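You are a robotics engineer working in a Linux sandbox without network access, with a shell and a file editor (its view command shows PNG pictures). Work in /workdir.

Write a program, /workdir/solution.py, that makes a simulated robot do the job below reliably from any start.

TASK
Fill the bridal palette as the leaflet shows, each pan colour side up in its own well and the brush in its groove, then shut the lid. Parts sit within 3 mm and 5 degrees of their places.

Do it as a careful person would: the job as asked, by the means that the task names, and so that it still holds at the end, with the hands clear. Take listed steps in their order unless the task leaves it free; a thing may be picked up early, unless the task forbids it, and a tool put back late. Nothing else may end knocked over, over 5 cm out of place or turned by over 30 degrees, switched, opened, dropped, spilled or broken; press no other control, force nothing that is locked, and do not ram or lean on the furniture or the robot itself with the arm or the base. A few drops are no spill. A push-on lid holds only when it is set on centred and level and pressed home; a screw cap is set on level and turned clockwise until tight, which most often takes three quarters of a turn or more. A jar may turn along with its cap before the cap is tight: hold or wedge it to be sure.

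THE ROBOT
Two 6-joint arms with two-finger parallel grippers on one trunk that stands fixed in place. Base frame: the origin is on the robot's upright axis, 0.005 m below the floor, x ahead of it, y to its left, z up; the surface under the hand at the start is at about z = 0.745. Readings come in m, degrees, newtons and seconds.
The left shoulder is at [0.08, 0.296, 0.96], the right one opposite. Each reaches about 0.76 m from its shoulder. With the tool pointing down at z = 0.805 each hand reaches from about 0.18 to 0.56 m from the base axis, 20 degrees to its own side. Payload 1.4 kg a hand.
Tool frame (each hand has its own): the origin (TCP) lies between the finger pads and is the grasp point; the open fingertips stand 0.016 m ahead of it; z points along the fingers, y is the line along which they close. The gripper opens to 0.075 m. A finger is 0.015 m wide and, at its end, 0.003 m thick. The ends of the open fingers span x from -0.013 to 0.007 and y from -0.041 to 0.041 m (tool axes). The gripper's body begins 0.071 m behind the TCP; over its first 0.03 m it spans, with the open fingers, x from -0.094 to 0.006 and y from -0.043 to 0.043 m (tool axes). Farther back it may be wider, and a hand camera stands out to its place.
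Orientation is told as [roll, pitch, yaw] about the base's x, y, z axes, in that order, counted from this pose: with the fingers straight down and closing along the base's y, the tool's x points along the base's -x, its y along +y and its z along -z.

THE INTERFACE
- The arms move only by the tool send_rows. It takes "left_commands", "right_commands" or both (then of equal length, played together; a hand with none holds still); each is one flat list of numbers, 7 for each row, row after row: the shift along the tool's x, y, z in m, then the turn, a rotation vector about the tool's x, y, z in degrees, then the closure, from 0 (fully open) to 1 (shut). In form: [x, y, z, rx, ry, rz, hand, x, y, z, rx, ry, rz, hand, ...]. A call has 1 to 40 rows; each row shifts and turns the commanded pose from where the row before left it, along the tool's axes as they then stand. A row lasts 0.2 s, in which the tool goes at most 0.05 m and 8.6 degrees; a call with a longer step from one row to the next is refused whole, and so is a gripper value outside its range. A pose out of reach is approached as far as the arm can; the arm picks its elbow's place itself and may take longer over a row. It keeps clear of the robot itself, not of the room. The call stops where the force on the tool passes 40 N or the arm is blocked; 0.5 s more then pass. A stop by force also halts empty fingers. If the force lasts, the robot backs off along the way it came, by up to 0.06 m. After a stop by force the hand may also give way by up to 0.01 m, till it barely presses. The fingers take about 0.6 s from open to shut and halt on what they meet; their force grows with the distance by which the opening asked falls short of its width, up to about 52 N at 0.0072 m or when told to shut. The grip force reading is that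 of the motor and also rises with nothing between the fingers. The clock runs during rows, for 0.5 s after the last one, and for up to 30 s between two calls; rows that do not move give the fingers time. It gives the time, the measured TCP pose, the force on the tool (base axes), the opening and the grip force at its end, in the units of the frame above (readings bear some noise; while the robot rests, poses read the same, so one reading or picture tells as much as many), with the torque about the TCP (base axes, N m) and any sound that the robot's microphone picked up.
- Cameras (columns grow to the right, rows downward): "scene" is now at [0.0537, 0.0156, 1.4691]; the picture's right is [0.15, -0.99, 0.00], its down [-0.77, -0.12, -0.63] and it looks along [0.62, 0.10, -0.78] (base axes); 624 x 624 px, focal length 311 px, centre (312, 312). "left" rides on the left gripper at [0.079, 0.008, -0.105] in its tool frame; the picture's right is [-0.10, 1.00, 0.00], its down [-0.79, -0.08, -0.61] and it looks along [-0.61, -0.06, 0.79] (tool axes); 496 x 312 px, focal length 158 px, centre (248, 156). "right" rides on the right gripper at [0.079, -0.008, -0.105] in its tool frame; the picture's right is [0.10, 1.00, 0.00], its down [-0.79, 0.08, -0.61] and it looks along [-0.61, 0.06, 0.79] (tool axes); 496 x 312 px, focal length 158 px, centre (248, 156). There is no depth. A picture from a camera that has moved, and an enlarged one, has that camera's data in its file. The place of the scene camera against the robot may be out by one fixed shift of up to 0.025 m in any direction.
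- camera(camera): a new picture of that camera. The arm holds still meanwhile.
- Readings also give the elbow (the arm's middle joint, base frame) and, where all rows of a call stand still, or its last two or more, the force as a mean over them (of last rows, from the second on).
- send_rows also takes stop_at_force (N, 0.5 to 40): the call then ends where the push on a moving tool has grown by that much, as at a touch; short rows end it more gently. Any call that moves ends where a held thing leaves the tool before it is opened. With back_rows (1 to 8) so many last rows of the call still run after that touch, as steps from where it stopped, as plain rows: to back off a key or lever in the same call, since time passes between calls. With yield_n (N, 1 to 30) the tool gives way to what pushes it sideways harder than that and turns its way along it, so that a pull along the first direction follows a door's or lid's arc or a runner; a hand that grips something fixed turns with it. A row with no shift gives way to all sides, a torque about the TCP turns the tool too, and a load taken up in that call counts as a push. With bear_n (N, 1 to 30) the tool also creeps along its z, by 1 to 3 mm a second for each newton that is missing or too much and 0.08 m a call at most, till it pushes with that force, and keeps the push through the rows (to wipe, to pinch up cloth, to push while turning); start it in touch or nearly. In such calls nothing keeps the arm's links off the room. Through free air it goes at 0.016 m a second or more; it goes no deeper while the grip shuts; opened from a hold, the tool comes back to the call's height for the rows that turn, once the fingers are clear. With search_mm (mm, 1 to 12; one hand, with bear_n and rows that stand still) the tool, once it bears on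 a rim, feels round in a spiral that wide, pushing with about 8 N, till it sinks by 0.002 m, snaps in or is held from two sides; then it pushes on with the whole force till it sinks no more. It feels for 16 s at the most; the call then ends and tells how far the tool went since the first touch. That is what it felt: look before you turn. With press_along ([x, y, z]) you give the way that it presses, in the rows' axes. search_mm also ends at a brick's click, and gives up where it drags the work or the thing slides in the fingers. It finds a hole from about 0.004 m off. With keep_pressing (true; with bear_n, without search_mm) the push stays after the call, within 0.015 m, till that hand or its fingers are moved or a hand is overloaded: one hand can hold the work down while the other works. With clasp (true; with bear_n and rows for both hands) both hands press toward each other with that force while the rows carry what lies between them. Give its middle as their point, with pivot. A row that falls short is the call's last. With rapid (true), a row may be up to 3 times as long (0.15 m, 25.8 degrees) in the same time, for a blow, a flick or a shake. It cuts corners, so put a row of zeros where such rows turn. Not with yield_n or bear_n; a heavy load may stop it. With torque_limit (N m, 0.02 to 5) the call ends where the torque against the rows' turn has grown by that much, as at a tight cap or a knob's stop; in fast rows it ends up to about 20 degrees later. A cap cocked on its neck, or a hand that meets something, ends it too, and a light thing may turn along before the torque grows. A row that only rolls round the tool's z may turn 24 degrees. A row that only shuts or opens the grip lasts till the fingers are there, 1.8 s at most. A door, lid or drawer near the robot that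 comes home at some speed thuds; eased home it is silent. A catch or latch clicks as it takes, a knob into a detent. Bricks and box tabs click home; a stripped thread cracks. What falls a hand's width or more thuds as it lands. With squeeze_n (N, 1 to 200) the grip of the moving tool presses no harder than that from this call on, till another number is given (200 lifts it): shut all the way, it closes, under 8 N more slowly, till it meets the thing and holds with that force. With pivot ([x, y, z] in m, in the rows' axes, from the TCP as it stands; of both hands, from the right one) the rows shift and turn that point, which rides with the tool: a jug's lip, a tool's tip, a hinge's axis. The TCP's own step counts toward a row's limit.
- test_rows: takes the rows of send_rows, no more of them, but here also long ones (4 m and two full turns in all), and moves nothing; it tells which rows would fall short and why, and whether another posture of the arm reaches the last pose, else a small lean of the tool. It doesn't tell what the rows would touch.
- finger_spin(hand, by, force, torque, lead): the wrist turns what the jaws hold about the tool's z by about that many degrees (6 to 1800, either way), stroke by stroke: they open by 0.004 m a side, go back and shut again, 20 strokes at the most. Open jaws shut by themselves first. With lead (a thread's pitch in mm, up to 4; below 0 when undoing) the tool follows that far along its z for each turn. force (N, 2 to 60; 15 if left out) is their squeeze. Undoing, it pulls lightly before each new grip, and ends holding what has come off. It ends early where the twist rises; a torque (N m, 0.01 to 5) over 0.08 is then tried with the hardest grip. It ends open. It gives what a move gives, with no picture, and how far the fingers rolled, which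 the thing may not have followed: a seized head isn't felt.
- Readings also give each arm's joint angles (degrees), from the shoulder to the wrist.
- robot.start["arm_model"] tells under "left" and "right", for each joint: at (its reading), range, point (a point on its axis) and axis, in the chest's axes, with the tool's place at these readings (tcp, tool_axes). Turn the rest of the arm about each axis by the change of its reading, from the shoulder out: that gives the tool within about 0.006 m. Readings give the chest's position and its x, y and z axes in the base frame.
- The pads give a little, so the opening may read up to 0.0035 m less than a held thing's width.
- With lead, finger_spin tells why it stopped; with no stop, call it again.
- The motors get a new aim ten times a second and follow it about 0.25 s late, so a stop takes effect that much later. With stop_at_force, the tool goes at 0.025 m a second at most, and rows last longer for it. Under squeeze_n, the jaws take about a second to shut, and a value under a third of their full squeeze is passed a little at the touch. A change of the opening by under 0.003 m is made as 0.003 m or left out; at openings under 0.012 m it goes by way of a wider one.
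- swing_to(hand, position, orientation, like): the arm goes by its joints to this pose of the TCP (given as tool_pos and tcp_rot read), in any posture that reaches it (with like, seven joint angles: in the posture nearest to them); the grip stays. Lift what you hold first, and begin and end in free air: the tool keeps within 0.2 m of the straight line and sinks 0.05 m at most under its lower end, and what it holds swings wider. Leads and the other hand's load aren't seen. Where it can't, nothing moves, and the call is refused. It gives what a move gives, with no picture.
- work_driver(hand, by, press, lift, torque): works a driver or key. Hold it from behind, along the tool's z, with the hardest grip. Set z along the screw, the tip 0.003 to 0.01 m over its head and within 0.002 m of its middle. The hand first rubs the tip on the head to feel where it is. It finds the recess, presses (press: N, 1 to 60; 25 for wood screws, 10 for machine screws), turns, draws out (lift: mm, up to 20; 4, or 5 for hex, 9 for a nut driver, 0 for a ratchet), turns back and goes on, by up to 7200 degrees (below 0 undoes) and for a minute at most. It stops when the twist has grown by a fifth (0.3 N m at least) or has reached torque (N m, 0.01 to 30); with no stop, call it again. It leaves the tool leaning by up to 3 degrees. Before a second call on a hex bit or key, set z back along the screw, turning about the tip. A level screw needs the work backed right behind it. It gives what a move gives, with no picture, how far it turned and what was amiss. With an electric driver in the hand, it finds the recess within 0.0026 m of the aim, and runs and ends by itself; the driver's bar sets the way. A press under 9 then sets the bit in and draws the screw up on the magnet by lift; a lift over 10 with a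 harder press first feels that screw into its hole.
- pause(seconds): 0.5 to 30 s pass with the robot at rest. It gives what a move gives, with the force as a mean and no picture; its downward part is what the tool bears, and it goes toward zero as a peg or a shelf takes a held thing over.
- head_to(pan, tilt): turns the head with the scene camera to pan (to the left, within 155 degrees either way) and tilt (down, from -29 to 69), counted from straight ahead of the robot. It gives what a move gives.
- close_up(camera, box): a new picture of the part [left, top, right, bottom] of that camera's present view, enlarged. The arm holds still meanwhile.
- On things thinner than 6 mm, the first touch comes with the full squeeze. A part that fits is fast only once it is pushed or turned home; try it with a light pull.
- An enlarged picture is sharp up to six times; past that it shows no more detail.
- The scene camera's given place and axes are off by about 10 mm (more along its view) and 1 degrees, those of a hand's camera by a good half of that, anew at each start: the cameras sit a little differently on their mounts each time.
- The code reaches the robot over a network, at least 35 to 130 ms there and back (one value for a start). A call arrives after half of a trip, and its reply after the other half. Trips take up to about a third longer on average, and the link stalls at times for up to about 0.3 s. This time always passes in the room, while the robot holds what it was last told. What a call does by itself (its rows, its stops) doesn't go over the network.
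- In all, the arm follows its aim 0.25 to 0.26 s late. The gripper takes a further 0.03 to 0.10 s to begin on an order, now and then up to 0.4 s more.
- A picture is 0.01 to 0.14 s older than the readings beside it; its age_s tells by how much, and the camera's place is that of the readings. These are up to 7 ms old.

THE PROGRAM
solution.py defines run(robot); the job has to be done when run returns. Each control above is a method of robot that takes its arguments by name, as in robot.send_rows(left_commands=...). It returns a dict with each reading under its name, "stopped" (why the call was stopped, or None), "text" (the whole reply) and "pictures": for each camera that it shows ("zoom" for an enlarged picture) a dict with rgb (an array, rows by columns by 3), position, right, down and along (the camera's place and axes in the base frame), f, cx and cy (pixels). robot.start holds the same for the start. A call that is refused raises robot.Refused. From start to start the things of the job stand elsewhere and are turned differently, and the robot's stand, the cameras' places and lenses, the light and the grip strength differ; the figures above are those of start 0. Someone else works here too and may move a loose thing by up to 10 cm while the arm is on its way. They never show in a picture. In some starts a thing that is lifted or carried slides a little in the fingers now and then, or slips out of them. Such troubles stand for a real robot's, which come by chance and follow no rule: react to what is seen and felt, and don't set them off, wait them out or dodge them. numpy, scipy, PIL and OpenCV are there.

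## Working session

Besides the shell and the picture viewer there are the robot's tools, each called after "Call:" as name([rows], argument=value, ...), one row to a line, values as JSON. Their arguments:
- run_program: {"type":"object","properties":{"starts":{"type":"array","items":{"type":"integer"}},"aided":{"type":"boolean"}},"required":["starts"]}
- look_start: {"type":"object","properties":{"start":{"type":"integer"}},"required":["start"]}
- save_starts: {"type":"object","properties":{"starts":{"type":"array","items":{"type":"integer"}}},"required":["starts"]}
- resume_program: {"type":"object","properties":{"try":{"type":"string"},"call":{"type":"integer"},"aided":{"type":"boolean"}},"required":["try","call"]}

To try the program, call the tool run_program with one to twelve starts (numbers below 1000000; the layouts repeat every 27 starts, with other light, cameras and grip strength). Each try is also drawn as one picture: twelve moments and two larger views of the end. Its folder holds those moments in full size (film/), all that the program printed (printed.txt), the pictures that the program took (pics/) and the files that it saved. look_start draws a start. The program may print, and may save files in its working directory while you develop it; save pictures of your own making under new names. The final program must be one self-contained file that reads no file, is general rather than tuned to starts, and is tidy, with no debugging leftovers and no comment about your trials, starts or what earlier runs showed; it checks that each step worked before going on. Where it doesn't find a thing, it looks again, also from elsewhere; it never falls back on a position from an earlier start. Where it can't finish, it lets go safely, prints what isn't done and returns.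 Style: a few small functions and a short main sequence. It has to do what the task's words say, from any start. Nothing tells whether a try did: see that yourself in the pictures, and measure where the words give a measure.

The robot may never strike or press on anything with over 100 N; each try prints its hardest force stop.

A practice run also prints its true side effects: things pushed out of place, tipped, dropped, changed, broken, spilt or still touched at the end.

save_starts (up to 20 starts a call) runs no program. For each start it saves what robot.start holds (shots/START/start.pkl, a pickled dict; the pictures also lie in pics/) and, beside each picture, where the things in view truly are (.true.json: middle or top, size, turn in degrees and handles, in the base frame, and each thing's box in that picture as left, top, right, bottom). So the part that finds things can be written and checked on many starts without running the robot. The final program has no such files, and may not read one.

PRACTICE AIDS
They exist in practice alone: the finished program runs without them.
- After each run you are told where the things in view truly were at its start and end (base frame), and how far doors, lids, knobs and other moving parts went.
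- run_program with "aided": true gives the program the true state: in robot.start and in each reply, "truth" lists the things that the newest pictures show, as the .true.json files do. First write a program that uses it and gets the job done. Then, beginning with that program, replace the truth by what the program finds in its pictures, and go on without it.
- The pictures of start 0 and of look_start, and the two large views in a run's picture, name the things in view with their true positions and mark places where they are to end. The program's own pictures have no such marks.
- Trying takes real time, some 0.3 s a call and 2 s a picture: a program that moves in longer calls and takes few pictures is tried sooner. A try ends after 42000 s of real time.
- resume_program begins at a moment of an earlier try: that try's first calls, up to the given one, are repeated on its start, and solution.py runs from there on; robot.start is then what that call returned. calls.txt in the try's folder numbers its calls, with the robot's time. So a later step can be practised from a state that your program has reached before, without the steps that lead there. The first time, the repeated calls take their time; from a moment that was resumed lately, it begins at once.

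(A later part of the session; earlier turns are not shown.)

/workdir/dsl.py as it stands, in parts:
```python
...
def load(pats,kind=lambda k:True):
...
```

```bash
cd /workdir && cat dev/d_arm.py
```

```text
# ---------------------------------------------------------------- arms

SIDES = {"left": 1, "right": -1}
TIP = pose((6 * MM, 0, 16 * MM))            # the fingertips in the tool frame; hand poses refer to them
WIDEST = 75 * MM
WRIST_TO_TIP = TIP[:3, 3] + (0.044, 0, 0.1662)
UPPER_ARM, FOREARM, ELBOW_KINK, WRIST = 0.264, np.hypot(0.245, 0.06), np.arctan2(0.06, 0.245), 0.0741
JOINT_RANGE = np.array([[-100, -40, 30, -80, -75, -112], [100, 100, 160, 84, 75, 112]]) * DEG
PLAY = np.array([0.38, 1.5, 0.85, 0.75, 0.72, 0.65]) * DEG     # how far friction lets each joint trail its aim
SAG = np.array([0, 0.28, 0.1, 0, 0, 0]) * DEG


def arm_root(side):
    return np.array([0.06, 0.3 * SIDES[side], 0.96])


def forward(side, joints):
    """The hand pose for these joint angles."""
    pitches = np.cumsum(joints[1:4]) - (0, ELBOW_KINK, 0)
    links = np.array([UPPER_ARM, FOREARM, WRIST])
    swing = spin(UP * joints[0])
    wrist = swing @ (0.02 + links @ np.sin(pitches), 0, links @ np.cos(pitches))
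    axes = swing @ spin([0, pitches[2], 0]) @ spin([joints[4], 0, 0]) @ spin(UP * joints[5])
    return pose(arm_root(side) + wrist + axes @ WRIST_TO_TIP, axes)


def inverse(side, hands):
    """The joint angles for one hand pose or many; out of reach the elbow comes out straight."""
    x, y, z = np.moveaxis(hands[..., :3, 3] - hands[..., :3, :3] @ WRIST_TO_TIP - arm_root(side), -1, 0)
    swing = np.arctan2(y, x)
    cos, sin = np.cos(swing)[..., None], np.sin(swing)[..., None]
    outward, sideways = cos * hands[..., 0, :] + sin * hands[..., 1, :], cos * hands[..., 1, :] - sin * hands[..., 0, :]
    pitch = np.arctan2(outward[..., 2], hands[..., 2, 2]) % (2 * np.pi)
    out, up = np.hypot(x, y) - 0.02 - WRIST * np.sin(pitch), z - WRIST * np.cos(pitch)
    bend = np.arccos(np.clip((out ** 2 + up ** 2 - UPPER_ARM ** 2 - FOREARM ** 2) / (2 * UPPER_ARM * FOREARM), -1, 1))
    shoulder = np.arctan2(out, up) - np.arctan2(FOREARM * np.sin(bend), UPPER_ARM + FOREARM * np.cos(bend))
    elbow = bend + ELBOW_KINK
    return np.stack([swing, shoulder, elbow, pitch - shoulder - elbow, -np.arcsin(np.clip(sideways[..., 2], -1, 1)),
                     np.arctan2(sideways[..., 0], sideways[..., 1])], axis=-1)


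def finger_points(opening, heights):
    """Corners of both fingers' cross-sections at these distances behind the tips, in the hand's frame."""
    return np.array([[(x, side * (opening / 2 + y), -height) for height in heights
                      for x in np.linspace(0, -14 * MM - 0.8 * height, 3) for y in (0, 3 * MM + 0.28 * height)]
                     for side in (-1, 1)])


BULK = np.vstack([lattice((-100, -50, 0), (-50, 0, 50), (-87,)), lattice((90,), (-24, 0, 24), (-108,)),
                  lattice((104,), (-24, 0, 24), (-126,))]) * MM      # corners of the gripper's body and its camera


class Arm:
    """One arm as its motors read it, driven so as to make up for the friction of its joints."""

    def __init__(self, robot, side):
        self.robot, self.side = robot, side
        self.note(robot.start)
        self.aim = self.joints.copy()
        self.aim_known = False
        self.trend = np.zeros(6)
        self.closure = 0.0

    def note(self, reply):
        self.reply = reply
        axes = Rotation.from_euler("xyz", reply[self.side + "_tcp_rot"], degrees=True).as_matrix() @ DOWNWARD
        self.read = pose(reply[self.side + "_tool_pos"], axes) @ TIP
        self.joints = inverse(self.side, self.read)
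        self.opening = reply[self.side + "_opening"]

    def send(self, aims, **options):
        """Plays rows through these sets of joint aims."""
        tools = [forward(self.side, aim) @ inv(TIP) for aim in [self.aim, *aims]]
        rows = []
        for before, after in zip(tools, tools[1:]):
            count = step_count(before, after, 0.048, 8.3 * DEG)
            for k in range(count):
                step = inv(blend(before, after, k / count)) @ blend(before, after, (k + 1) / count)
                rows += [float(value) for value in (*step[:3, 3], *spin_vector(step) / DEG, self.closure)]
        self.aim = aims[-1].copy()
        for first in range(0, len(rows), 280):
            self.note(self.robot.send_rows(**{self.side + "_commands": rows[first:first + 280]}, **options))
            if self.reply["stopped"]:
                self.aim, self.aim_known = self.joints - SAG, False
                raise Trouble(f"the {self.side} arm was stopped: {self.reply['stopped']}")

    def drive(self, targets, stride, **options):
        """Goes in straight lines through the targets, each joint led by as much as it trails."""
        here, joints, aims = self.read, self.joints, []
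        for target in targets:
            count = step_count(here, target, stride, 6 * DEG)
            shares = np.arange(1, count + 1) / count
            if target is targets[-1]:
                shares = np.r_[shares[:-1], 1 - np.array([0.4, 0.12, 0]) / count]
            for share in shares:
                step = inverse(self.side, blend(here, target, share)) - joints
                joints = joints + step
                self.trend = np.clip(self.trend + np.clip(step / (0.03 * DEG), -1, 1), -1, 1)
                aims.append(joints + self.trend * PLAY - SAG)
            here = target
        self.send(aims + aims[-1:], **options)

    def renew_aim(self):
        """In free air, makes the motors' aim known again after a stop or a press has shifted it."""
        if not self.aim_known:
            tool = self.read @ inv(TIP)
            self.aim, self.aim_known, self.trend = self.joints.copy(), True, np.zeros(6)
            angles = Rotation.from_matrix(tool[:3, :3] @ DOWNWARD).as_euler("xyz", degrees=True)
            self.note(self.robot.swing_to(hand=self.side, position=tool[:3, 3].tolist(), orientation=angles.tolist()))

    def spread(self, opening):
        """Sets the opening for the next move."""
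        self.closure = float(np.clip(1 - opening / WIDEST, 0, 1))

    def work_fingers(self, opening, **options):
        """Opens or shuts the fingers, with the joints eased first so that the hand stays where it is."""
        self.trend = np.zeros(6)
        self.send([self.joints - SAG])
        self.spread(opening)
        self.send([self.aim] * 2, **options)


class Hand(Arm):
    """An arm with its camera. Its poses are told in the scene camera's world, to which each look ties it."""

    def __init__(self, robot, side):
        super().__init__(robot, side)
        self.camera = Camera(robot, side)
        self.mount = inv(self.read) @ camera_pose(self.camera.whole)
        self.shift, self.twist = pose(), pose()
        self.holding = None

    @property
    def place(self):
        return self.shift @ self.read @ self.twist

    def correct(self, place):
        self.shift = pose(place[:3, 3] - self.read[:3, 3])
        self.twist = pose(axes=self.read[:3, :3].T @ place[:3, :3])

    def as_read(self, places):
        return inv(self.shift) @ places @ inv(self.twist)

    def strain(self, places):
        """A cost of poses that grows as a joint nears the end of its range."""
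        joints = inverse(self.side, self.as_read(places))
        leeway = np.minimum(joints - JOINT_RANGE[0], JOINT_RANGE[1] - joints).min(axis=-1)
        return np.exp(1 - leeway / (8 * DEG)) + 0.2 * joints[..., 5] ** 2 + 100 * (leeway < -5 * DEG)

    def go(self, *places, stride=0.03, **options):
        self.drive([self.as_read(place) for place in places], stride, **options)

    def touch_down(self, target, beyond):
        """Sinks to the target, and on by no more than beyond until something bears the hand."""
        for depth in np.arange(4 * MM, beyond + 1 * MM, 4 * MM):
            self.go(raised(target, -depth), stride=0.005)
            if (self.place - target)[2, 3] + depth > 3.5 * MM:
                break

    def park(self):
        height = 0.92
        rest = hand_pose((0.25, 0.48 * SIDES[self.side], height), 0, 0)
        if norm((rest - self.read)[:3, 3]) > 0.03:
            self.drive([raised(self.read, max(0, height - 0.02 - self.read[2, 3])), rest], 0.04)
        self.renew_aim()

    def look(self, points):
        view = self.camera.view(self.place @ self.mount, points)
        for finger in finger_points(self.opening - 1 * MM, (-1 * MM, 70 * MM)):
            view.cover(carry(self.place, finger))
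        return view

    def sight_fingers(self):
        """Finds where the camera sits on its mount, from where it sees the open fingertips."""
        for _ in range(5):
            tips = np.array([(0, side * (self.opening / 2 + 1.2 * MM), 0) for side in (-1, 1)])
            view = self.camera.view(self.mount, tips * 1.6)
            rays = np.c_[(fingertips(view) - view.centre) / view.focus, (1, 1)] @ self.mount[:3, :3].T
            across = [np.eye(3) - np.outer(ray, ray) / (ray @ ray) for ray in rays]
            eye = np.linalg.solve(sum(across), across[0] @ tips[0] + across[1] @ tips[1])
            if norm(across[0] @ (eye - tips[0])) < 1.2 * MM and norm(eye - self.mount[:3, 3]) < 25 * MM:
                self.mount[:3, 3] = eye
                return
            self.go(pose((0, -0.04 * SIDES[self.side], -0.01)) @ self.place)
```

```bash
cd /workdir && cat dev/e_scene.py dev/f_plan.py
```

```text
# ---------------------------------------------------------------- the table from above

CELL = 2 * MM
MAP_X, MAP_Y = np.arange(0.1, 0.8, CELL), np.arange(-0.62, 0.62, CELL)
MARGINS = (1, 2, 4, 8)                      # in cells: the widenings of the height map that a pose is tried against


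def cells(points):
    """The map's column and row for points on the table."""
    return (points[..., 1::-1] - (MAP_Y[0], MAP_X[0])) / CELL


def cell_point(index, height):
    row, column = np.unravel_index(index, (len(MAP_X), len(MAP_Y)))
    return np.array([MAP_X[row], MAP_Y[column], height])


def lookup(layer, points):
    columns, rows = np.moveaxis(np.int32(np.round(cells(points))), -1, 0)
    return layer[np.clip(rows, 0, len(MAP_X) - 1), np.clip(columns, 0, len(MAP_Y) - 1)]


def paint(layer, pixels, value):
    return cv2.fillConvexPoly(layer, cv2.convexHull(np.int32(np.round(pixels))), value)


def from_above(views, height):
    """The views' colours on the map's cells at that height, and where any of them shows the cell."""
    points = np.stack(np.broadcast_arrays(MAP_X[:, None], MAP_Y, height), axis=-1)
    colours, shown = np.zeros(points.shape, np.float32), np.zeros(points.shape[:2], bool)
    for view in views:
        pixels = view.project(points)
        free = sample(view.free, pixels) > 0.9
        colours[free] = sample(view.rgb, pixels)[free]
        shown |= free
    return colours, shown


def matches(layer, shapes, yaws, height, count):
    """The level poses at which a layer best matches the shapes, given as (points, weight) and painted in turn."""
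    reach = int(max(norm(points[:, :2], axis=1).max() for points, _ in shapes) / CELL) + 1
    scores = []
    for yaw in yaws:
        kernel = np.zeros((2 * reach + 1, 2 * reach + 1), np.float32)
        for points, weight in shapes:
            paint(kernel, carry(level((0, 0, 0), yaw), points)[:, 1::-1] / CELL + reach, weight)
        kernel /= np.where(kernel > 0, kernel[kernel > 0].sum(), -kernel[kernel < 0].sum())
        scores.append(cv2.filter2D(np.float32(layer), -1, kernel, borderType=cv2.BORDER_REPLICATE))
    scores, found = np.array(scores), []
    for _ in range(count):
        turn, index = divmod(np.argmax(scores), layer.size)
        found.append((level(cell_point(index, height), yaws[turn]), scores.max()))
        row, column = np.unravel_index(index, layer.shape)
        scores[np.abs(wrap(yaws - yaws[turn])) < np.pi / 2, max(0, row - 12):row + 13, max(0, column - 12):column + 13] = -1
    return found


def tilted(place, angle):
    """The pose itself, and tipped by that angle to six sides."""
    return [place] + [place @ pose(axes=spin(axis * angle)) for axis in circle(1, 6)[0]]


def is_seated(name, inside, distance=2.5 * MM):
    """Whether a part with this pose in the palette's frame lies at its place."""
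    error = inv(seat(name)) @ inside
    if name == "brush":
        return norm(error[:3, 3]) < distance + 1 * MM and error[0, 0] > np.cos(2.5 * DEG)
    turned = name in SQUARES and abs(wrap(heading(error), np.pi / 2)) > 5 * DEG
    return norm(error[:3, 3]) < distance and slope(error) < 5 * DEG and not turned


class Scene:
    """What the scene camera last showed: the palette, the parts, and how high everything else stands."""

    def __init__(self, robot):
        self.robot = robot
        self.camera = Camera(robot, "scene")
        self.eye = camera_pose(self.camera.whole)
        self.table, self.levelled = 0.745, False
        self.palette, self.lid = None, LID_OPEN
        self.parts, self.filled = {}, {}

    def look(self, points):
        return self.camera.view(self.eye, points)

    def survey(self, other_views=()):
        views = [self.look(lattice((0.2, 0.76), (0.02 * -side, 0.58 * side), (self.table,))) for side in (-1, 1)]
        self.find_palette(views)
        for view in views:
            view.place = self.eye
        views = [*views, *other_views]
        for view in views:
            view.cover(carry(self.palette @ lid_pose(self.lid), lid_body(4 * MM)))
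        self.parts = {name: self.palette @ inside for name, inside in self.filled.items()}
        colours, _ = from_above(views, self.table + 16 * MM)
        for name in LEAFLET:
            if name not in self.filled:
                self.find_part(name, views, colours)
        self.map_ground(views[:2])

    def find_palette(self, views):
        colours, shown = from_above(views, self.table + PALETTE[2])
        colours[~shown | (MAP_X < 0.22)[:, None]] = WOOD
        dark = -np.clip(2 * colours.max(axis=2) - colours.min(axis=2), 0.3, 0.8)
        wells = [(carry(seat(name), body(name, -2 * MM)), -2) for name in list(LEAFLET)[:-1]]
        shapes = [(base_body(14 * MM) - (0, 14 * MM, 0), -1), (base_body(), 1), *wells]
        model = palette_model(self.filled)
        for guess, _ in matches(dark, shapes, np.arange(0, 360, 4) * DEG, self.table + PALETTE[2], 3):
            view = self.look(carry(guess, base_body(25 * MM)))
            guess = seek(view, model, guess, 10 * MM, (0,) if self.levelled else np.linspace(-0.04, 0.04, 5))
            place, quality = fit(view, model, guess, (0.03, 0.1))
            if quality > 0.55:
                break
        else:
            raise Trouble("the palette is not to be seen")
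        self.filled = {}
        for name in LEAFLET:
            inside, quality = self.fit_on(view, name, place @ seat(name), 8 * DEG)
            if quality > 0.6 and is_seated(name, inv(place) @ inside):
                self.filled[name] = pose((inv(place) @ inside + seat(name))[:3, 3] / 2)
        if not self.levelled:
            self.eye = level(place[:3, 3], heading(place)) @ inv(place) @ self.eye
            self.table, self.levelled = place[2, 3] - PALETTE[2], True
        self.palette = level(self.along_sight(self.eye, place, self.table + PALETTE[2])[:3, 3], heading(place))

    @staticmethod
    def along_sight(eye, place, height):
        """The pose moved along the line of sight to that height."""
        sight = place[:3, 3] - eye[:3, 3]
        return pose(sight * (height - place[2, 3]) / sight[2]) @ place

    def fit_on(self, view, name, guess, tilt):
        """Fits a part that lies about as high as guessed and may be tilted by about that much."""
        starts = [guess] if name == "brush" or not tilt else tilted(guess, tilt)
        fits = [fit(view, part_model(name), start, (4 * MM, 0.2), (8, 5, 3, 3, 3)) for start in starts]
        place, quality = max(fits, key=lambda result: result[1] - 0.1 * slope(result[0]))
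        return self.along_sight(view.place, place, guess[2, 3]), quality

    def find_part(self, name, views, colours):
        yaws = np.arange(0, 180, 4) if name == "brush" else np.arange(0, 90, 10) if name in SQUARES else np.zeros(1)
        shapes = [(body(name, 7 * MM), -1), (body(name), 1)]
        if name == "brush":
            shapes = [(points * (0.77, 1, 1), weight) for points, weight in shapes]
        best = 0.8
        layer = likeness(colours, name) * (np.clip((colours.max(axis=2) - 0.6) / 0.2, 0, 1) if name == "cream" else 1)
        for guess, score in matches(layer, shapes, yaws * DEG, self.table + 16 * MM, 3):
            if score < 0.15:
                continue
            if name == "brush":
                guess = self.point_brush(guess, colours)
            view = max(views, key=lambda view: sample(view.free, view.project(carry(guess, body(name)))).sum())
            place, quality = self.fit_on(view, name, guess, 22 * DEG)
            if quality + score > best:
                self.parts[name], best = place, quality + score

    @staticmethod
    def point_brush(handle, colours):
        """The brush's pose from that of its handle: the dark bristles lie beyond one end of it."""
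        ways = [handle @ level((0, 0, 0), yaw) @ pose((15 * MM, 0, 0)) for yaw in (0, np.pi)]
        head = lattice(np.arange(40, 64, 2), (-9, 0, 9), (0,)).reshape(-1, 3, 3) * MM
        blues = [sample(colours, cells(carry(way, head)))[..., 2] + 0.02 for way in ways]
        return ways[np.argmin([np.median(blue[:, 1] / blue[:, ::2].max(axis=1)) for blue in blues])]

    def map_ground(self, views):
        """Maps the boards, and whatever else is neither bare table, palette nor part."""
        for view in views:
            view.cover(carry(self.palette, base_body(4 * MM)))
            for name, place in self.parts.items():
                view.cover(carry(place, body(name, 4 * MM)))
        colours, shown = from_above(views, self.table + BOARD_HEIGHT)
        light = colours.max(axis=2)
        felt = np.uint8((likeness(colours, "felt") > 0.5) & (light > 0.3))
        boards = np.zeros_like(felt)
        solid = cv2.morphologyEx(felt, cv2.MORPH_OPEN, disc(2))
        joined = solid.copy()
        for name, place in self.parts.items():
            paint(joined, cells(carry(place, body(name, 12 * MM))), 1)
        labels = cv2.connectedComponents(joined)[1] * solid
        for label in np.unique(labels)[1:]:
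            paint(boards, np.argwhere(labels == label)[:, ::-1], 1)
        boards = cv2.dilate(boards & (felt | ~shown), disc(2))
        other = np.uint8(shown & (felt == 0) & ((likeness(colours, "wood") < 0.5) | (light < 0.25)))
        other = cv2.morphologyEx(other, cv2.MORPH_OPEN, np.ones((3, 3)))
        self.ground = np.float32(self.table + np.maximum(boards * BOARD_HEIGHT, other * 21 * MM))
        for name, place in self.parts.items():
            if name not in self.filled:
                under = carry(place, body(name, -4 * MM))
                on_palette = np.all(np.abs(carry(inv(self.palette), place[:3, 3])[:2]) < PALETTE[:2])
                floor = PALETTE[2] if on_palette else BOARD_HEIGHT * min(1, 2 * lookup(boards, under).mean())
                floor = max(floor, half_width(name) * np.sin(slope(place)))
                self.parts[name] = self.along_sight(self.eye, place, self.table + floor + stand(name))

    def relief(self, without=None):
        """Height maps of all things but one, widened by each of MARGINS."""
        hulls = [carry(place, body(name)) for name, place in self.parts.items()
                 if name != without and not (without == "palette" and name in self.filled)]
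        if without != "palette":
            lid = self.palette @ lid_pose(self.lid)
            hulls.append(carry(self.palette, base_body()))
            hulls += [carry(lid, (lid_body() - (0, k * LID_LENGTH, 0)) / (1, 20, 1)) for k in range(20)]
        heights = self.ground.copy()
        for hull in hulls:
            heights = np.maximum(heights, paint(np.zeros_like(heights), cells(hull), hull[:, 2].max()))
        return [cv2.dilate(heights, disc(margin)) for margin in MARGINS]


# ---------------------------------------------------------------- choosing grips and ways

ROOMS = np.array([18, 12, 8]) * MM          # by how much the fingers may open wider than a part
RELEASE = 5 * MM
RELAY_COST = 3.0                            # what it is worth to avoid putting a part down on the way


def crowding(relief, places, opening):
    """A cost of hand poses that grows as the fingers, the gripper's body or its camera come near to things."""
    fingers = carry(places, finger_points(opening, np.array([0, 4, 9, 15, 30, 55]) * MM).reshape(-1, 3))
    bulk = carry(places, BULK)
    cost = 4 * np.exp(np.minimum((lookup(relief[-1], bulk) - bulk[..., 2]).max(axis=-1) / (8 * MM), 4))
    for heights, weight in zip(relief, (5, 1.2, 0.4, 0.1)):
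        depths = np.clip((lookup(heights, fingers) - fingers[..., 2]) / (3 * MM), 0, 1)
        cost = cost + weight * (0.7 * depths.max(axis=-1) + 0.06 * depths.sum(axis=-1))
    return cost


def grips(name):
    """Hand poses in the part's frame, by symmetry and kind, and how awkward each kind is."""
    kinds = lattice(*(((0, np.pi), (-0.04, -0.02, -0.005, 0.02)) if name == "brush" else ((0,), (0,))),
                    np.arange(-21, 73, 3) * DEG)
    places = []
    for yaw, along, lean in kinds:
        depth = (3 if name == "brush" else 7) + 14 * min(0, np.sin(lean))
        tip = np.array([4 * np.sin(lean) - 7 * np.cos(lean), 0, -depth]) * MM
        places.append(level((along, 0, 0), yaw) @ hand_pose(tip, 0, lean))
    leans = kinds[:, 2] / DEG
    awkward = np.abs(leans - 15) / 40 + np.maximum(0, -leans) / 8 + np.abs(kinds[:, 1] + 0.005) / 0.05
    return symmetries(name)[:, None] @ np.array(places), awkward


def laying_cost(hand, relief, name, places):
    """A cost of hand poses for laying a part in; under a strong lean the camera sees the wells badly."""
    places = raised(places, 4 * MM)
    lean = np.arccos(np.clip(-places[..., 2, 2], -1, 1))
    return (hand.strain(places) + crowding(relief, places, 2 * half_width(name) + 1 * MM) / 2
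            + (np.maximum(0, lean - 24 * DEG) / (6 * DEG)) ** 2)


def best_grip(scene, hands, name, part, relief, relay_cost):
    """The cost, hand, grip and opening that serve best to take the part and then to lay it in."""
    holds, awkward = grips(name)
    choices = []
    for hand in hands:
        laying = laying_cost(hand, relief, name, scene.palette @ seat(name) @ holds).min(axis=0)
        base = awkward + np.minimum(laying, relay_cost) + hand.strain(part @ holds)
        likely = base < base.min() + 15
        for rank, opening in enumerate(2 * half_width(name) + ROOMS):
            costs = base[likely] + crowding(relief, part @ holds[likely], opening) + 0.4 * rank
            choices.append((costs.min(), hand, holds[likely][np.argmin(costs)], opening))
    return min(choices, key=lambda choice: choice[0])


def relay_pose(scene, hands, hand):
    """Where a hand best puts its part on the bare table, to be taken anew."""
    name, held = hand.holding
    relief, grip = scene.relief(name), inv(held)
    lean = np.clip(np.arctan2(-grip[2, 0], -grip[2, 2]), 0, 38 * DEG)
    drop = carry(hand_pose((0, 0, 0), 0, lean) @ held, body(name))[:, 2].min()
    places = np.array([hand_pose((x, y, scene.table - drop), yaw, lean) for x, y, yaw in
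                       lattice(np.arange(0.25, 0.5, 0.025), np.arange(-0.4, 0.41, 0.04), np.arange(0, 360, 20) * DEG)])
    extent = body(name, 22 * MM).max(axis=0)
    around = carry(places @ held, lattice(np.linspace(-1, 1, 9), np.linspace(-1, 1, 5), (0,)) * extent)
    taken = lookup(relief[2], around) > scene.table + 2 * MM
    costs = (hand.strain(places) + crowding(relief, places, 2 * half_width(name) + ROOMS[0])
             + 2 * taken.any(axis=1) + 30 * taken.mean(axis=1) + norm(places[:, :2, 3] - (0.32, 0), axis=1) / 0.15)
    shortlist = [index for turn in range(18) for index in turn + 18 * np.argsort(costs[turn::18])[:4] if costs[index] < 50]
    best, least = None, np.inf
    for index in sorted(shortlist, key=lambda index: costs[index]):
        if costs[index] < least:
            part = places[index] @ held
            cost = costs[index] + best_grip(scene, hands, name, level(part[:3, 3], heading(part)), relief, 10)[0]
            if cost < least:
                best, least = places[index], cost
    if best is None:
        raise Trouble(f"there is no room to put the {name} down")
    return best


def travel(scene, hand, target):
    """Takes a hand to the target, clear of everything; a part is carried low."""
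    name, held = hand.holding or (None, None)
    heights = scene.relief(name)[-1]
    points = np.vstack([BULK, *finger_points(WIDEST, (0, 0.04)), *([carry(held, body(name))] if name else [])])
    clearance = 12 * MM if name else 40 * MM
    for height, bend in lattice((0.04, 0.06, 0.09, 0.13, 0.17), (0.0, 0.05, 0.1)):
        first, last = (raised(end, max(0, scene.table + height - end[2, 3])) for end in (hand.place, target))
        halfway = forward(hand.side, (inverse(hand.side, first) + inverse(hand.side, last)) / 2)
        halfway[:3, 3] = (first + last)[:3, 3] / 2 - (bend, 0, 0)
        way = np.array([blend(end, halfway, share) for end in (first, last) for share in np.linspace(0, 1, 12)])
        swept = carry(way, points)
        if (swept[..., 2] - lookup(heights, swept)).min() > clearance and hand.strain(halfway) < 50:
            break
    hand.go(first, halfway, last, target)
```

```bash
cd /workdir && cat dev/g_parts.py dev/h_palette.py dev/i_main.py
```

```text
# ---------------------------------------------------------------- handling the parts

def sight_palette(scene, hand, points, span):
    """Corrects the hand's pose by how its camera sees the palette, which may be off by the span."""
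    view = hand.look(points)
    if hand.holding:
        view.cover(carry(hand.place @ hand.holding[1], body(hand.holding[0], 2 * MM)))
    model = palette_model(scene.filled)
    guess = seek(view, model, scene.palette, span, np.linspace(-span, span, 5))
    seen, quality = fit(view, model, guess, (0.03, 0.1), (20, 14, 10, 7, 5, 3, 3, 3)[0 if span > 0.01 else 2:])
    if quality < 0.55:
        raise Trouble("the palette is not where it was")
    hand.correct(scene.palette @ inv(seen) @ hand.place)


def sight_part(hand, name, guess, span):
    """The pose at which a hand's camera sees a part, which may be off by the span."""
    view = hand.look(carry(guess, body(name, span + 3 * MM)))
    model = part_model(name)
    guess = seek(view, model, guess, span, np.linspace(-span, span, 5))
    starts = [guess] if name == "brush" else tilted(guess, 12 * DEG)
    fits = [fit(view, model, start, (0.02, 0.2), (16, 12, 8, 5, 3, 3, 3)) for start in starts]
    seen, quality = max(fits, key=lambda result: result[1] - 0.3 * slope(inv(guess) @ result[0]))
    if quality < 0.5:
        raise Trouble(f"the {name} is not where it was")
    if name == "brush":
        across = np.cross(guess[:3, 2], seen[:3, 0])
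        across /= norm(across)
        seen[:3, 1:3] = np.c_[across, np.cross(seen[:3, 0], across)]
    return seen


def close_in(hand, name, part, span):
    """Corrects the hand's pose by a lying part, and returns the part's pose as that hand's camera sees it."""
    seen = sight_part(hand, name, part, span)
    shift = pose((part - seen)[:3, 3])
    hand.correct(shift @ hand.place)
    return shift @ seen


def check_hold(hand):
    """Measures anew how the part sits between the fingers."""
    name, held = hand.holding
    if hand.opening < 2 * half_width(name) - 6 * MM:
        hand.holding = None
        raise Trouble(f"the {name} is not in the fingers")
    hand.holding = name, inv(hand.place) @ sight_part(hand, name, hand.place @ held, 6 * MM)


def pick(scene, hands, name, relay_cost):
    if name not in scene.parts:
        raise Trouble(f"the {name} is not to be seen")
    part, relief = scene.parts[name], scene.relief(name)
    cost, hand, grip, opening = best_grip(scene, hands, name, part, relief, relay_cost)
    if cost > 90:
        raise Trouble(f"the {name} is out of reach")
    hand.spread(WIDEST)
    travel(scene, hand, raised(part @ grip, 70 * MM))
    part = close_in(hand, name, part, 30 * MM)
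    _, _, grip, opening = best_grip(scene, [hand], name, part, relief, relay_cost)
    hand.spread(opening)
    hand.go(raised(part @ grip, 60 * MM), raised(part @ grip, 25 * MM))
    part = close_in(hand, name, part, 8 * MM)
    for _ in range(4):
        hand.go(part @ grip, stride=0.01)
        part = close_in(hand, name, part, 5 * MM)
        if np.all(np.abs((inv(part) @ hand.place - grip)[:3, 3]) < np.array([2.5, 2.5, 1.5]) * MM):
            break
    hand.work_fingers(0, squeeze_n=20)
    hand.holding = name, inv(hand.place) @ part
    hand.go(raised(hand.place, 25 * MM), stride=0.01)
    check_hold(hand)
    return hand


def let_go(hand, room):
    hand.holding = None
    hand.work_fingers(hand.opening + room)
    hand.go(raised(hand.place, 50 * MM), stride=0.012)


def put_down(scene, hands, hand):
    target = relay_pose(scene, hands, hand)
    travel(scene, hand, raised(target, 22 * MM))
    hand.touch_down(raised(target, 4 * MM), 24 * MM)
    let_go(hand, ROOMS[1])


def lay_in(scene, hand, goal):
    name = hand.holding[0]
    travel(scene, hand, raised(goal @ inv(hand.holding[1]), 45 * MM))
    sight_palette(scene, hand, carry(scene.palette, base_body(20 * MM)), 30 * MM)
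    near = carry(scene.palette, base_body()) if name == "brush" else carry(goal, circle(65 * MM)[0])
    hand.go(raised(goal @ inv(hand.holding[1]), 22 * MM), stride=0.01)
    check_hold(hand)
    target = JITTER() @ raised(goal @ inv(hand.holding[1]), WELL_DEPTH + 2 * MM)
    for _ in range(5):
        sight_palette(scene, hand, near, 5 * MM)
        error = (hand.place - target)[:3, 3]
        if norm(error[:2]) < 1.2 * MM and error[2] < 4 * MM:
            break
        hand.go(target, stride=0.01)
    if DROP():
        hand.go(raised(hand.place, -(error[2] + 5 * MM)), stride=0.005)
    sight_palette(scene, hand, near, 8 * MM)
    let_go(hand, RELEASE)


def place_part(scene, hands, name, relay_cost):
    """Takes a part, unless a hand has it already, and lays it in, or else where it can be taken better."""
    hand = next((hand for hand in hands if hand.holding), None) or pick(scene, hands, name, relay_cost)
    name, held = hand.holding
    goals = scene.palette @ seat(name) @ symmetries(name)
    costs = laying_cost(hand, scene.relief(name), name, goals @ inv(held))
    if costs.min() < relay_cost + 1.5:
        lay_in(scene, hand, goals[np.argmin(costs)])
    else:
        put_down(scene, hands, hand)


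# ---------------------------------------------------------------- handling the palette

def stance_cost(stances):
    """How unhandy it is for both arms to have the palette at (x, y, yaw)."""
    x, y, yaw = np.moveaxis(stances, -1, 0)
    return ((x - 0.37 + np.abs(y) / 4) / 0.04) ** 2 + (y / 0.09) ** 2 + np.abs(wrap(yaw + np.pi / 2)) / (10 * DEG)


def sliding_way(scene):
    """Free poses of the palette, one after another, that lead to a handier one; none if it stands well."""
    relief = scene.relief("palette")
    start = np.array([*scene.palette[:2, 3], heading(scene.palette)])
    outline = np.vstack([rectangle(*PALETTE[:2], 48)[0], base_body()]) * (1, 1.12, 0) + (0, 8 * MM, 0)
    lid = carry(lid_pose(scene.lid), lid_body())

    def spots(stances, points):
        flat = (points[:, 0] + 1j * points[:, 1]) * np.exp(1j * stances[..., 2:])
        return np.stack([flat.real + stances[..., :1], flat.imag + stances[..., 1:2]], axis=-1)

    def blocked(stances, heights=relief[2]):
        return ((lookup(heights, spots(stances, outline)) > scene.table + 2 * MM).sum(axis=-1)
                + (spots(stances, lid)[..., 0] > max(0.6, spots(start, lid)[:, 0].max() + 5 * MM)).sum(axis=-1))

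    def between(first, last):
        return first + np.linspace(0, 1, 16)[:, None, None] * (last - first)

    facing = start[2] + wrap(-np.pi / 2 - start[2])
    yaws = np.r_[np.linspace(start[2], facing, 4), facing - 10 * DEG, facing + 10 * DEG]
    stances = lattice(np.arange(0.28, 0.56, 0.01), start[1] + np.arange(-0.18, 0.181, 0.006), yaws)
    stances = stances[blocked(stances) == 0]
    first_legs = stances[np.all(np.diff(blocked(between(start, stances)), axis=0) <= 0, axis=0)]
    goals = stances[stance_cost(stances) < stance_cost(start) - 2]
    costs = stance_cost(goals) + 0.5 * blocked(goals, relief[-1])
    for goal in goals[np.argsort(costs)][:min(600, np.sum(costs < stance_cost(start) - 1.5))]:
        halts = first_legs[blocked(between(first_legs, goal)).sum(axis=0) == 0]
        if len(halts):
            lengths = sum(norm((halts - end) * (1, 1, 0.1), axis=1) ** 2 for end in (start, goal))
            grazes = sum(blocked(between(halts, end), relief[-1]).sum(axis=0) for end in (start, goal))
            halt = halts[np.argmin(lengths + 0.0005 * grazes)]
            way = np.vstack([between(start, halt), between(halt, goal)[1:]])[:, 0]
            return np.array([level((x, y, scene.palette[2, 3]), yaw) for x, y, yaw in way])
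    return None


def draw_palette(scene, hands, way):
    """Pinches the palette between two empty wells and slides it as far along the way as that grip allows."""
    relief, choices = scene.relief(), []
    for rank, pair in enumerate((("green", "purple"), ("gold", "brown"), ("cream", "pink"), ("purple", "brown"))):
        first, second = (seat(name)[:3, 3] * (1, 1, 0) for name in pair)
        opening = min(WIDEST, norm(second - first) - 4 * MM)
        for hand, (yaw, lean) in itertools.product(hands, lattice((-90, 90), range(0, 44, 4)) * DEG):
            middle = level((first + second) / 2, np.arctan2(*(second - first)[1::-1]) + yaw)
            grip = middle @ hand_pose((-5 * MM * np.cos(2 * lean), 0, -WELL_DEPTH), 0, lean)
            strains = np.maximum.accumulate(hand.strain(way @ grip))
            count = np.sum(strains < 3)
            if count > 1 and not set(pair) & set(scene.filled):
                cost = crowding(relief, raised(way[0] @ grip, 8 * MM), opening) + strains[count - 1] - 0.4 * count
                choices.append((cost + 2 * lean + 0.4 * rank, hand, way[:count] @ grip, opening))
    if not choices:
        raise Trouble("no hand can draw the palette")
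    _, hand, places, opening = min(choices, key=lambda choice: choice[0])
    hand.spread(opening)
    travel(scene, hand, raised(places[0], 70 * MM))
    for span, height in ((35 * MM, 20 * MM), (8 * MM, -1 * MM)):
        sight_palette(scene, hand, carry(scene.palette, base_body(span)), span)
        hand.go(raised(places[0], height), stride=0.015)
    hand.work_fingers(0, squeeze_n=30)
    lead = np.zeros(3)
    for leg in np.array_split(places, min(len(places), 5)):
        hand.go(*pose(lead) @ leg[::-2][::-1], stride=0.015)
        lead[:2] = np.clip(lead[:2] + 0.7 * (leg[-1] - hand.place)[:2, 3], -0.015, 0.015)
    let_go(hand, 12 * MM)


def hold_base(scene, hand):
    """Bears with shut fingers on the palette's front corner, where the closing lid comes last."""
    side = SIDES[hand.side]
    spot = hand_pose(carry(scene.palette, (-83 * MM * side, -45 * MM, 0)), heading(scene.palette) + (90 - 10 * side) * DEG, 34 * DEG)
    hand.spread(WIDEST)
    travel(scene, hand, raised(spot, 60 * MM))
    sight_palette(scene, hand, carry(scene.palette, base_body(30 * MM)), 30 * MM)
    hand.spread(0)
    hand.go(raised(spot, 15 * MM), stride=0.01)
    hand.go(raised(spot, -2 * MM), raised(spot, -16 * MM), stride=0.005)


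def shut_lid(scene, hands):
    """One hand holds the base down while the other tips the lid over and presses it home."""
    holder, closer = hands

    def behind_hinge(back, up):
        point = carry(scene.palette, (0, HINGE + back * MM, up * MM))
        return hand_pose(point, np.arctan2(*(point - arm_root(closer.side))[1::-1]), (11 + max(0, back) / 10) * DEG)

    def on_lid(angle):
        return behind_hinge(*carry(lid_pose(angle * DEG), (0, -118 * MM, LID_THICKNESS))[1:] / MM - (HINGE / MM, 0))

    closer.spread(WIDEST)
    travel(scene, closer, behind_hinge(10, 135))
    sight_palette(scene, closer, carry(scene.palette, base_body(30 * MM)), 30 * MM)
    closer.spread(0)
    closer.go(behind_hinge(140, 140), behind_hinge(140, 70))
    hold_base(scene, holder)
    for p in (behind_hinge(110, 78), behind_hinge(95, 85), behind_hinge(55, 105), on_lid(90), on_lid(70), on_lid(52)):
        closer.go(p, stride=0.01)
        LOGLID(scene, hands)
    holder.go(holder.place @ pose((0, 0, -0.08)))
    holder.park()
    for a in (35, 20, 10, 4, 0):
        closer.go(on_lid(a), stride=0.008)
        LOGLID(scene, hands)
    for depth in range(8, 49, 8):
        closer.go(raised(on_lid(0), -depth * MM), stride=0.004)
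        LOGLID(scene, hands)
    closer.go(raised(closer.place, 0.05))


# ---------------------------------------------------------------- the job

def run(robot):
    scene, hands = Scene(robot), [Hand(robot, side) for side in SIDES]
    for hand in hands:
        hand.park()
        hand.sight_fingers()
    tries = dict.fromkeys([*LEAFLET, "palette"], 0)
    for _ in range(ROUNDS):
        try:
            for hand in hands:
                hand.park()
            scene.survey()
            way = sliding_way(scene) if tries["palette"] < 5 and not scene.filled else None
            todo = [name for name in LEAFLET if name not in scene.filled and tries[name] < 4]
            if way is not None and not any(hand.holding for hand in hands):
                tries["palette"] += 1
                draw_palette(scene, hands, way)
            elif LIDONLY:
                shut_lid(scene, hands)
                hands[1].park(); scene.look(carry(scene.palette, base_body(.03)))
                break
            elif todo:
                tries[todo[0]] += 1
                place_part(scene, hands, todo[0], RELAY_COST * tries[todo[0]])
            else:
                break
        except Trouble as trouble:
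            note_trouble(trouble)
```

```bash
cd /workdir && cat dev/z_debug.py dev/util.py ed.py sm.py rd.py; ls runs | tail -20
```

```text
# ======== dev only
ROUNDS=20
import os,traceback
_T=[]; _REC=[]; _ST={'n':0,'truth':None}; _OUT=globals().get('_OUT','.')
def tr(*a): _T.append(f"[{len(_REC)}] "+' '.join(f'{x:.2f}' if isinstance(x,(float,np.floating)) else str(x) for x in a))
def note_trouble(t): tr('TROUBLE',t)
def _img(im,tag):
    _ST['n']+=1; cv2.imwrite(f"{_OUT}/d{len(_REC):03d}_{tag}.jpg",im,[1,85])
class _Rec:
    def __init__(s,r): s.r=r; s.start=r.start; s.Refused=r.Refused
    def __getattr__(s,k):
        def f(**a):
            r=getattr(s.r,k)(**a); q=dict(r); q['pictures']={n:{**p,'rgb':cv2.imencode('.png',np.asarray(p['rgb']))[1]} for n,p in (r.get('pictures') or {}).items()}
            _REC.append((k,a,q))
            if r.get('stopped') or 'search_mm' in a: tr('  reply',r.get('stopped'),'|',r['text'].split('time:')[0][:230].replace('\n',' '))
            return r
        return f
_fit=fit; _F=[]
def fit(v,m,*a):
    r=_fit(v,m,*a); _F.append((r[1],v,m,r[0])); return r
_DS=[]; _lk=Hand.look
def _look(h,p): _ST['view']=_lk(h,p); return _ST['view']
Hand.look=_look
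def _ds(kind,hand,**k): v=_ST['view']; _DS.append(dict(kind=kind,i=len(_REC),eye=v.place,free=np.packbits(v.free>0),gains=hand.camera.gains,side=hand.side,**k))
def _wrap(name,after=None,before=None):
    f=globals()[name]
    def g(*a,**k):
        if before: before(*a)
        r=None
        try: r=f(*a,**k); return r
        finally:
            if after: after(r,*a)
    globals()[name]=g
def _best(tag):
    if not _F: return 0
    q,v,m,X=max(_F,key=lambda x:x[0]); _img(overlay(v,m,X,f'{tag} {q:.2f}'),tag); _F.clear(); return q
def _rel(scene,hand):
    if not hand.holding: return ''
    n,h=hand.holding; e=inv(scene.palette@seat(n))@hand.place@h
    return f"part-seat {e[:3,3]*1000} tilt {slope(e)/DEG:.1f} yaw {wrap(heading(e),np.pi/2)/DEG:.1f}"
def _b(scene,hand,*a): _F.clear(); _ST['p']=hand.place; _ST['scene']=scene
_wrap('sight_palette',lambda r,scene,hand,p,s:tr('   pal q',_best('pal'),'corr',diff(hand.place,_ST['p']).round(1),_rel(scene,hand)),_b)
_wrap('sight_part',lambda r,hand,n,g,s:tr('   part q',_best(n),'corr',None if r is None else diff(r,g).round(1),None if r is None else f'tilt {slope(r)/DEG:.1f} tip {(hand.place-r)[:3,3]*1000}'),lambda *a:_F.clear())
_wrap('check_hold',lambda r,hand:tr('   hold',hand.opening*1000,hand.holding and hand.holding[1][:3,3]*1000,_rel(_ST['scene'],hand)))
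_wrap('sight_palette',lambda r,scene,hand,p,s:_ds('pal',hand,guess=scene.palette,span=s,filled=dict(scene.filled)))
_wrap('sight_part',lambda r,hand,n,g,s:_ds(n,hand,guess=g,span=s,held=bool(hand.holding)))
def _hp(p): return f"{p[:3,3].round(3).tolist()} yaw {heading(p)/DEG:.0f} lean {180-slope(p)/DEG:.0f}"
_wrap('travel',None,lambda scene,hand,t:tr('  travel',hand.side,_hp(t),'strain',hand.strain(t)))
_wrap('place_part',None,lambda s,h,n,c:tr('PART',n))
_wrap('put_down',None,lambda *a:tr(' put_down'))
_wrap('lay_in',None,lambda *a:tr(' lay_in'))
_wrap('draw_palette',None,lambda s,h,w:tr('DRAW to',w[-1][:2,3].round(3).tolist(),heading(w[-1])/DEG,'via',w[15][:2,3].round(3).tolist(),heading(w[15])/DEG))
_mg=Scene.map_ground
def _map(s,views):
    raw=[View({'rgb':v.rgb*255,'f':v.focus,'cx':v.centre[0]+.5,'cy':v.centre[1]+.5},v.place) for v in views]
    _mg(s,views); _ST['scene']=s; _F.clear(); _img(mapim(s,raw),'map')
    tr('survey pal',s.palette[:3,3].round(3).tolist(),heading(s.palette)/DEG,'missing',[k for k in LEAFLET if k not in s.parts],'filled',len(s.filled),[(k,((p-seat(k))[:2,3]*1000).round(1).tolist(),round(slope(p)/DEG)) for k,p in list(s.filled.items())[-1:]],_ST.get('last') and _truth(_ST['last']))
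Scene.map_ground=_map
_sf=Hand.sight_fingers
def _sight(h): m=h.mount.copy(); _sf(h); tr('mount',h.side,(h.mount-m)[:3,3]*1000)
Hand.sight_fingers=_sight
_rng=np.random.default_rng(3)
def DROP(): d=_rng.random()<.5; tr('   touch',d); return d
def JITTER(): return pose((*_rng.uniform(-2.5,2.5,2)*MM,0))
_NAMES='gold orange brown green blue purple pink cream brush'.split()
def _truth(n):
    for k,a,r in _REC[::-1]:
        t=r.get('truth')
        if k=='close_up' and t: break
    else: return ''
    p=[x for x in t if x['name']=='bridal palette']
    if not p: return ''
    P=level(np.array(p[0]['centre'])+UP*.008,p[0]['yaw']*DEG)@pose((*seat(n)[:2,3],0))
    c=[(carry(inv(P),x['centre'])*1000,x['tilt']) for x in t if x['name'].endswith('w brush' if n=='brush' else ' pan')]
    if not c: return ''
    e,tl=min(c,key=lambda x:norm(x[0])); return f'TRUE {n} {e.round(1)} {tl}'
_lg=let_go
def let_go(h,*a): _ST['last']=h.holding and h.holding[0]; b=h.read; _lg(h,*a); tr('   let_go moved',diff(h.read,b).round(1),h.opening*1000,_ST['last'] and _truth(_ST['last']))
LIDONLY=True
def LOGLID(s,hs):
    r=hs[1].reply; t=s.robot.camera(camera='scene')['truth']
    tr('lid',[x.get('now') or (x['centre'],x.get('yaw'),x.get('tilt')) for x in t if x['name'] in('palette lid','bridal palette')],carry(inv(s.palette),hs[1].place[:3,3])*1000,r['left_contact_force'],r['right_contact_force'],[l for l in r['text'].split('\n') if not l.startswith(('left','right','time','chest','head'))])
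_run=run
def run(robot):
    global _rng; _rng=np.random.default_rng(int(robot.start['left_tool_pos'][0]*1e4))
    try: _run(_Rec(robot))
    except Exception: tr(traceback.format_exc()); print('CRASH')
    open(_OUT+'/trace.txt','w').write('\n'.join(_T)+'\n')
    pickle.dump(_DS,open(_OUT+'/ds.pkl','wb'))
    if _OUT=='.': pickle.dump((robot.start,_REC),open('rec.pkl','wb'))
import pickle,json,glob,sys,time
np.set_printoptions(precision=2,suppress=True,linewidth=200)
def overlay(view,model,place,txt='',scale=1,start=None):
    im=np.uint8(255*np.clip(view.rgb*(.6+.4*view.free[...,None]),0,1)**.8)[:,:,::-1].copy()
    if scale!=1: im=cv2.resize(im,None,fx=scale,fy=scale,interpolation=cv2.INTER_CUBIC)
    for p,n,tone in edges_in_view(view,model,place):
        px=view.project(p); o=edge_offsets(view,px,n,tone,3)
        for a,d in zip(px,o):
            if np.abs(a).max()<3000: cv2.circle(im,tuple(np.int32(np.round(((a+.5)*scale-.5)*16))),14,(0,255,0) if abs(d)<1 else (0,0,255) if np.isfinite(d) else (255,128,0),-1,cv2.LINE_AA,4)
    cv2.putText(im,txt,(4,14),0,.5,(0,255,255),1); return im
def grid(ims,cols,out='tmp/a.png',W=1500):
    H=max(i.shape[0] for i in ims);w=max(i.shape[1] for i in ims); g=np.zeros((-(-len(ims)//cols)*H,cols*w,3),np.uint8)
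    for k,i in enumerate(ims): r,c=divmod(k,cols); g[r*H:r*H+i.shape[0],c*w:c*w+i.shape[1]]=i
    if g.shape[1]>W: g=cv2.resize(g,None,fx=W/g.shape[1],fy=W/g.shape[1],interpolation=cv2.INTER_AREA)
    cv2.imwrite(out,g)
def diff(a,b): return np.r_[(a[:3,3]-b[:3,3])*1000,spin_vector(a@inv(b))/DEG]
def mapim(s,views):
    im=np.uint8(255*np.clip(from_above(views,s.table+.016)[0],0,1))[:,:,::-1].copy()
    for k,p in s.parts.items():
        cv2.polylines(im,[cv2.convexHull(np.int32(np.round(cells(carry(p,body(k))))))],True,(0,255,0))
        if k=='brush': cv2.circle(im,tuple(np.int32(cells(carry(p,[.07,0,0])))),3,(0,0,255),-1)
    cv2.polylines(im,[cv2.convexHull(np.int32(cells(carry(s.palette,base_body()))))],True,(0,255,0))
    h=cv2.cvtColor(np.uint8(np.clip((s.relief()[0]-s.table)*7000,0,255)),cv2.COLOR_GRAY2BGR)
    im=np.hstack([im[::-1,::-1],h[::-1,::-1]]).copy()
    for k,p in s.parts.items():
        c=cells(p[:3,3]); cv2.putText(im,f'{k[:3]}{slope(p)/DEG:.0f}',(int(2*len(MAP_Y)-c[0]-12),int(len(MAP_X)-c[1])),0,.33,(0,255,255))
    return im
def sub(f,a,b,n=1):
    p=f'/workdir/dev/{f}.py'; s=open(p).read(); assert a in s,(f,a[:60]); open(p,'w').write(s.replace(a,b) if n==0 else s.replace(a,b,n))
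def cut(f,a,b,new):
    p=f'/workdir/dev/{f}.py'; s=open(p).read(); i=s.index(a); j=s.index(b,i+1) if b else len(s); open(p,'w').write(s[:i]+new+s[j:])
# short summary of traces: python3 sm.py runs/011_*
import sys,re
for d in sys.argv[1:]:
    L=open(d+'/trace.txt').read().split('\n'); print('==',d); cur=''; last=''
    for l in L:
        l=re.sub(r' +',' ',l); n,_,t=l.partition(' ')
        if t.startswith(('PART','DRAW','LID')): cur=n+' '+t.replace('PART ','')
        elif t.startswith('travel'): w=t.split(); cur+=f' {w[1][0].upper()}{w[8]}'
        elif t.startswith('put_down'): cur+=' DOWN'
        elif t.startswith('pal q') and 'part-seat' in t: last=t.split('part-seat')[1]
        elif t.startswith(('touch','NOTE')): cur+=' '+t
        elif t.startswith('let_go'): cur+=last; last=''
        elif t.startswith('TROUBLE'): cur+=' !!'+n+t[7:70]; last=''
        elif t.startswith('survey'):
            m=re.search(r'missing (\[.*?\]) filled (\d)',t); print(cur,'->',m[2],m[1] if m[1]!='[]' else '',t[t.index('TRUE'):] if 'TRUE' in t else t[7:t.index('missing')] if 'DRAW' in cur or not cur else ''); cur=''
        elif not l.startswith('[') or 'Traceback' in l: cur+='\n'+l
    print(cur)
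# python3 rd.py run side from to
import pickle,sys
s,rec=pickle.load(open(sys.argv[1]+'/rec.pkl','rb')); h=sys.argv[2]
for i in range(int(sys.argv[3])-1,int(sys.argv[4])):
    k,a,r=rec[i]
    if h+'_tool_pos' in r: print(i+1,k,r['time'],*[r[h+x] for x in('_tool_pos','_tcp_rot','_contact_force','_opening','_gripper_force')])
002_start1
004_start0
005_start0
006_start0
006_start1
006_start2
007_start0
008_start0
008_start18
008_start5
009_start0
010_start0
011_start0
011_start18
011_start22
011_start3
012_start0
012_start22
012_start6
013_start0
```

View /workdir/start0/pics/000_scene.png

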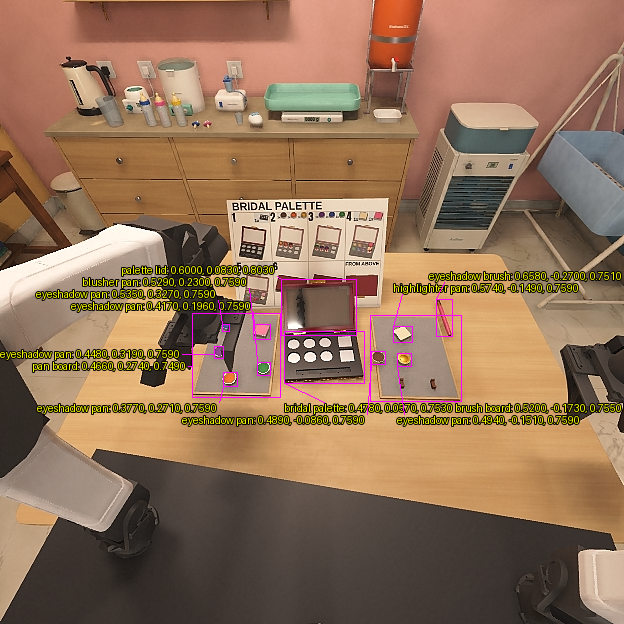

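```bash
cd /workdir && python3 -c "
import pickle
t=pickle.load(open('runs/013_start0/t.pkl','rb'))
print(len(t))
for r in t[:3]: print(r)
"
```

```text
72
(0.3, -90, 0, 0.76, "left hand would fall short: row 27, 28, 29, 30, 31, 32, 33, 34, 35, 36, 37, 38, 39 (row 27: the arm would meet the robot's body; short by 0.009 m and 0.0 degrees; no clear posture reaches the last pose from here)")
(0.3, -90, 0, 0.8, "left hand would fall short: row 27, 28, 29, 30, 31, 32, 33, 34, 35, 36, 37, 38, 39 (row 27: the arm would meet the robot's body; short by 0.003 m and 0.0 degrees; no clear posture reaches the last pose from here)")
(0.3, -90, 0, 0.86, "left hand would fall short: row 32, 33, 34, 35, 36, 37, 38, 39 (row 32: the arm would meet the robot's body; short by 0.004 m and 0.0 degrees; no clear posture reaches the last pose from here)")
```

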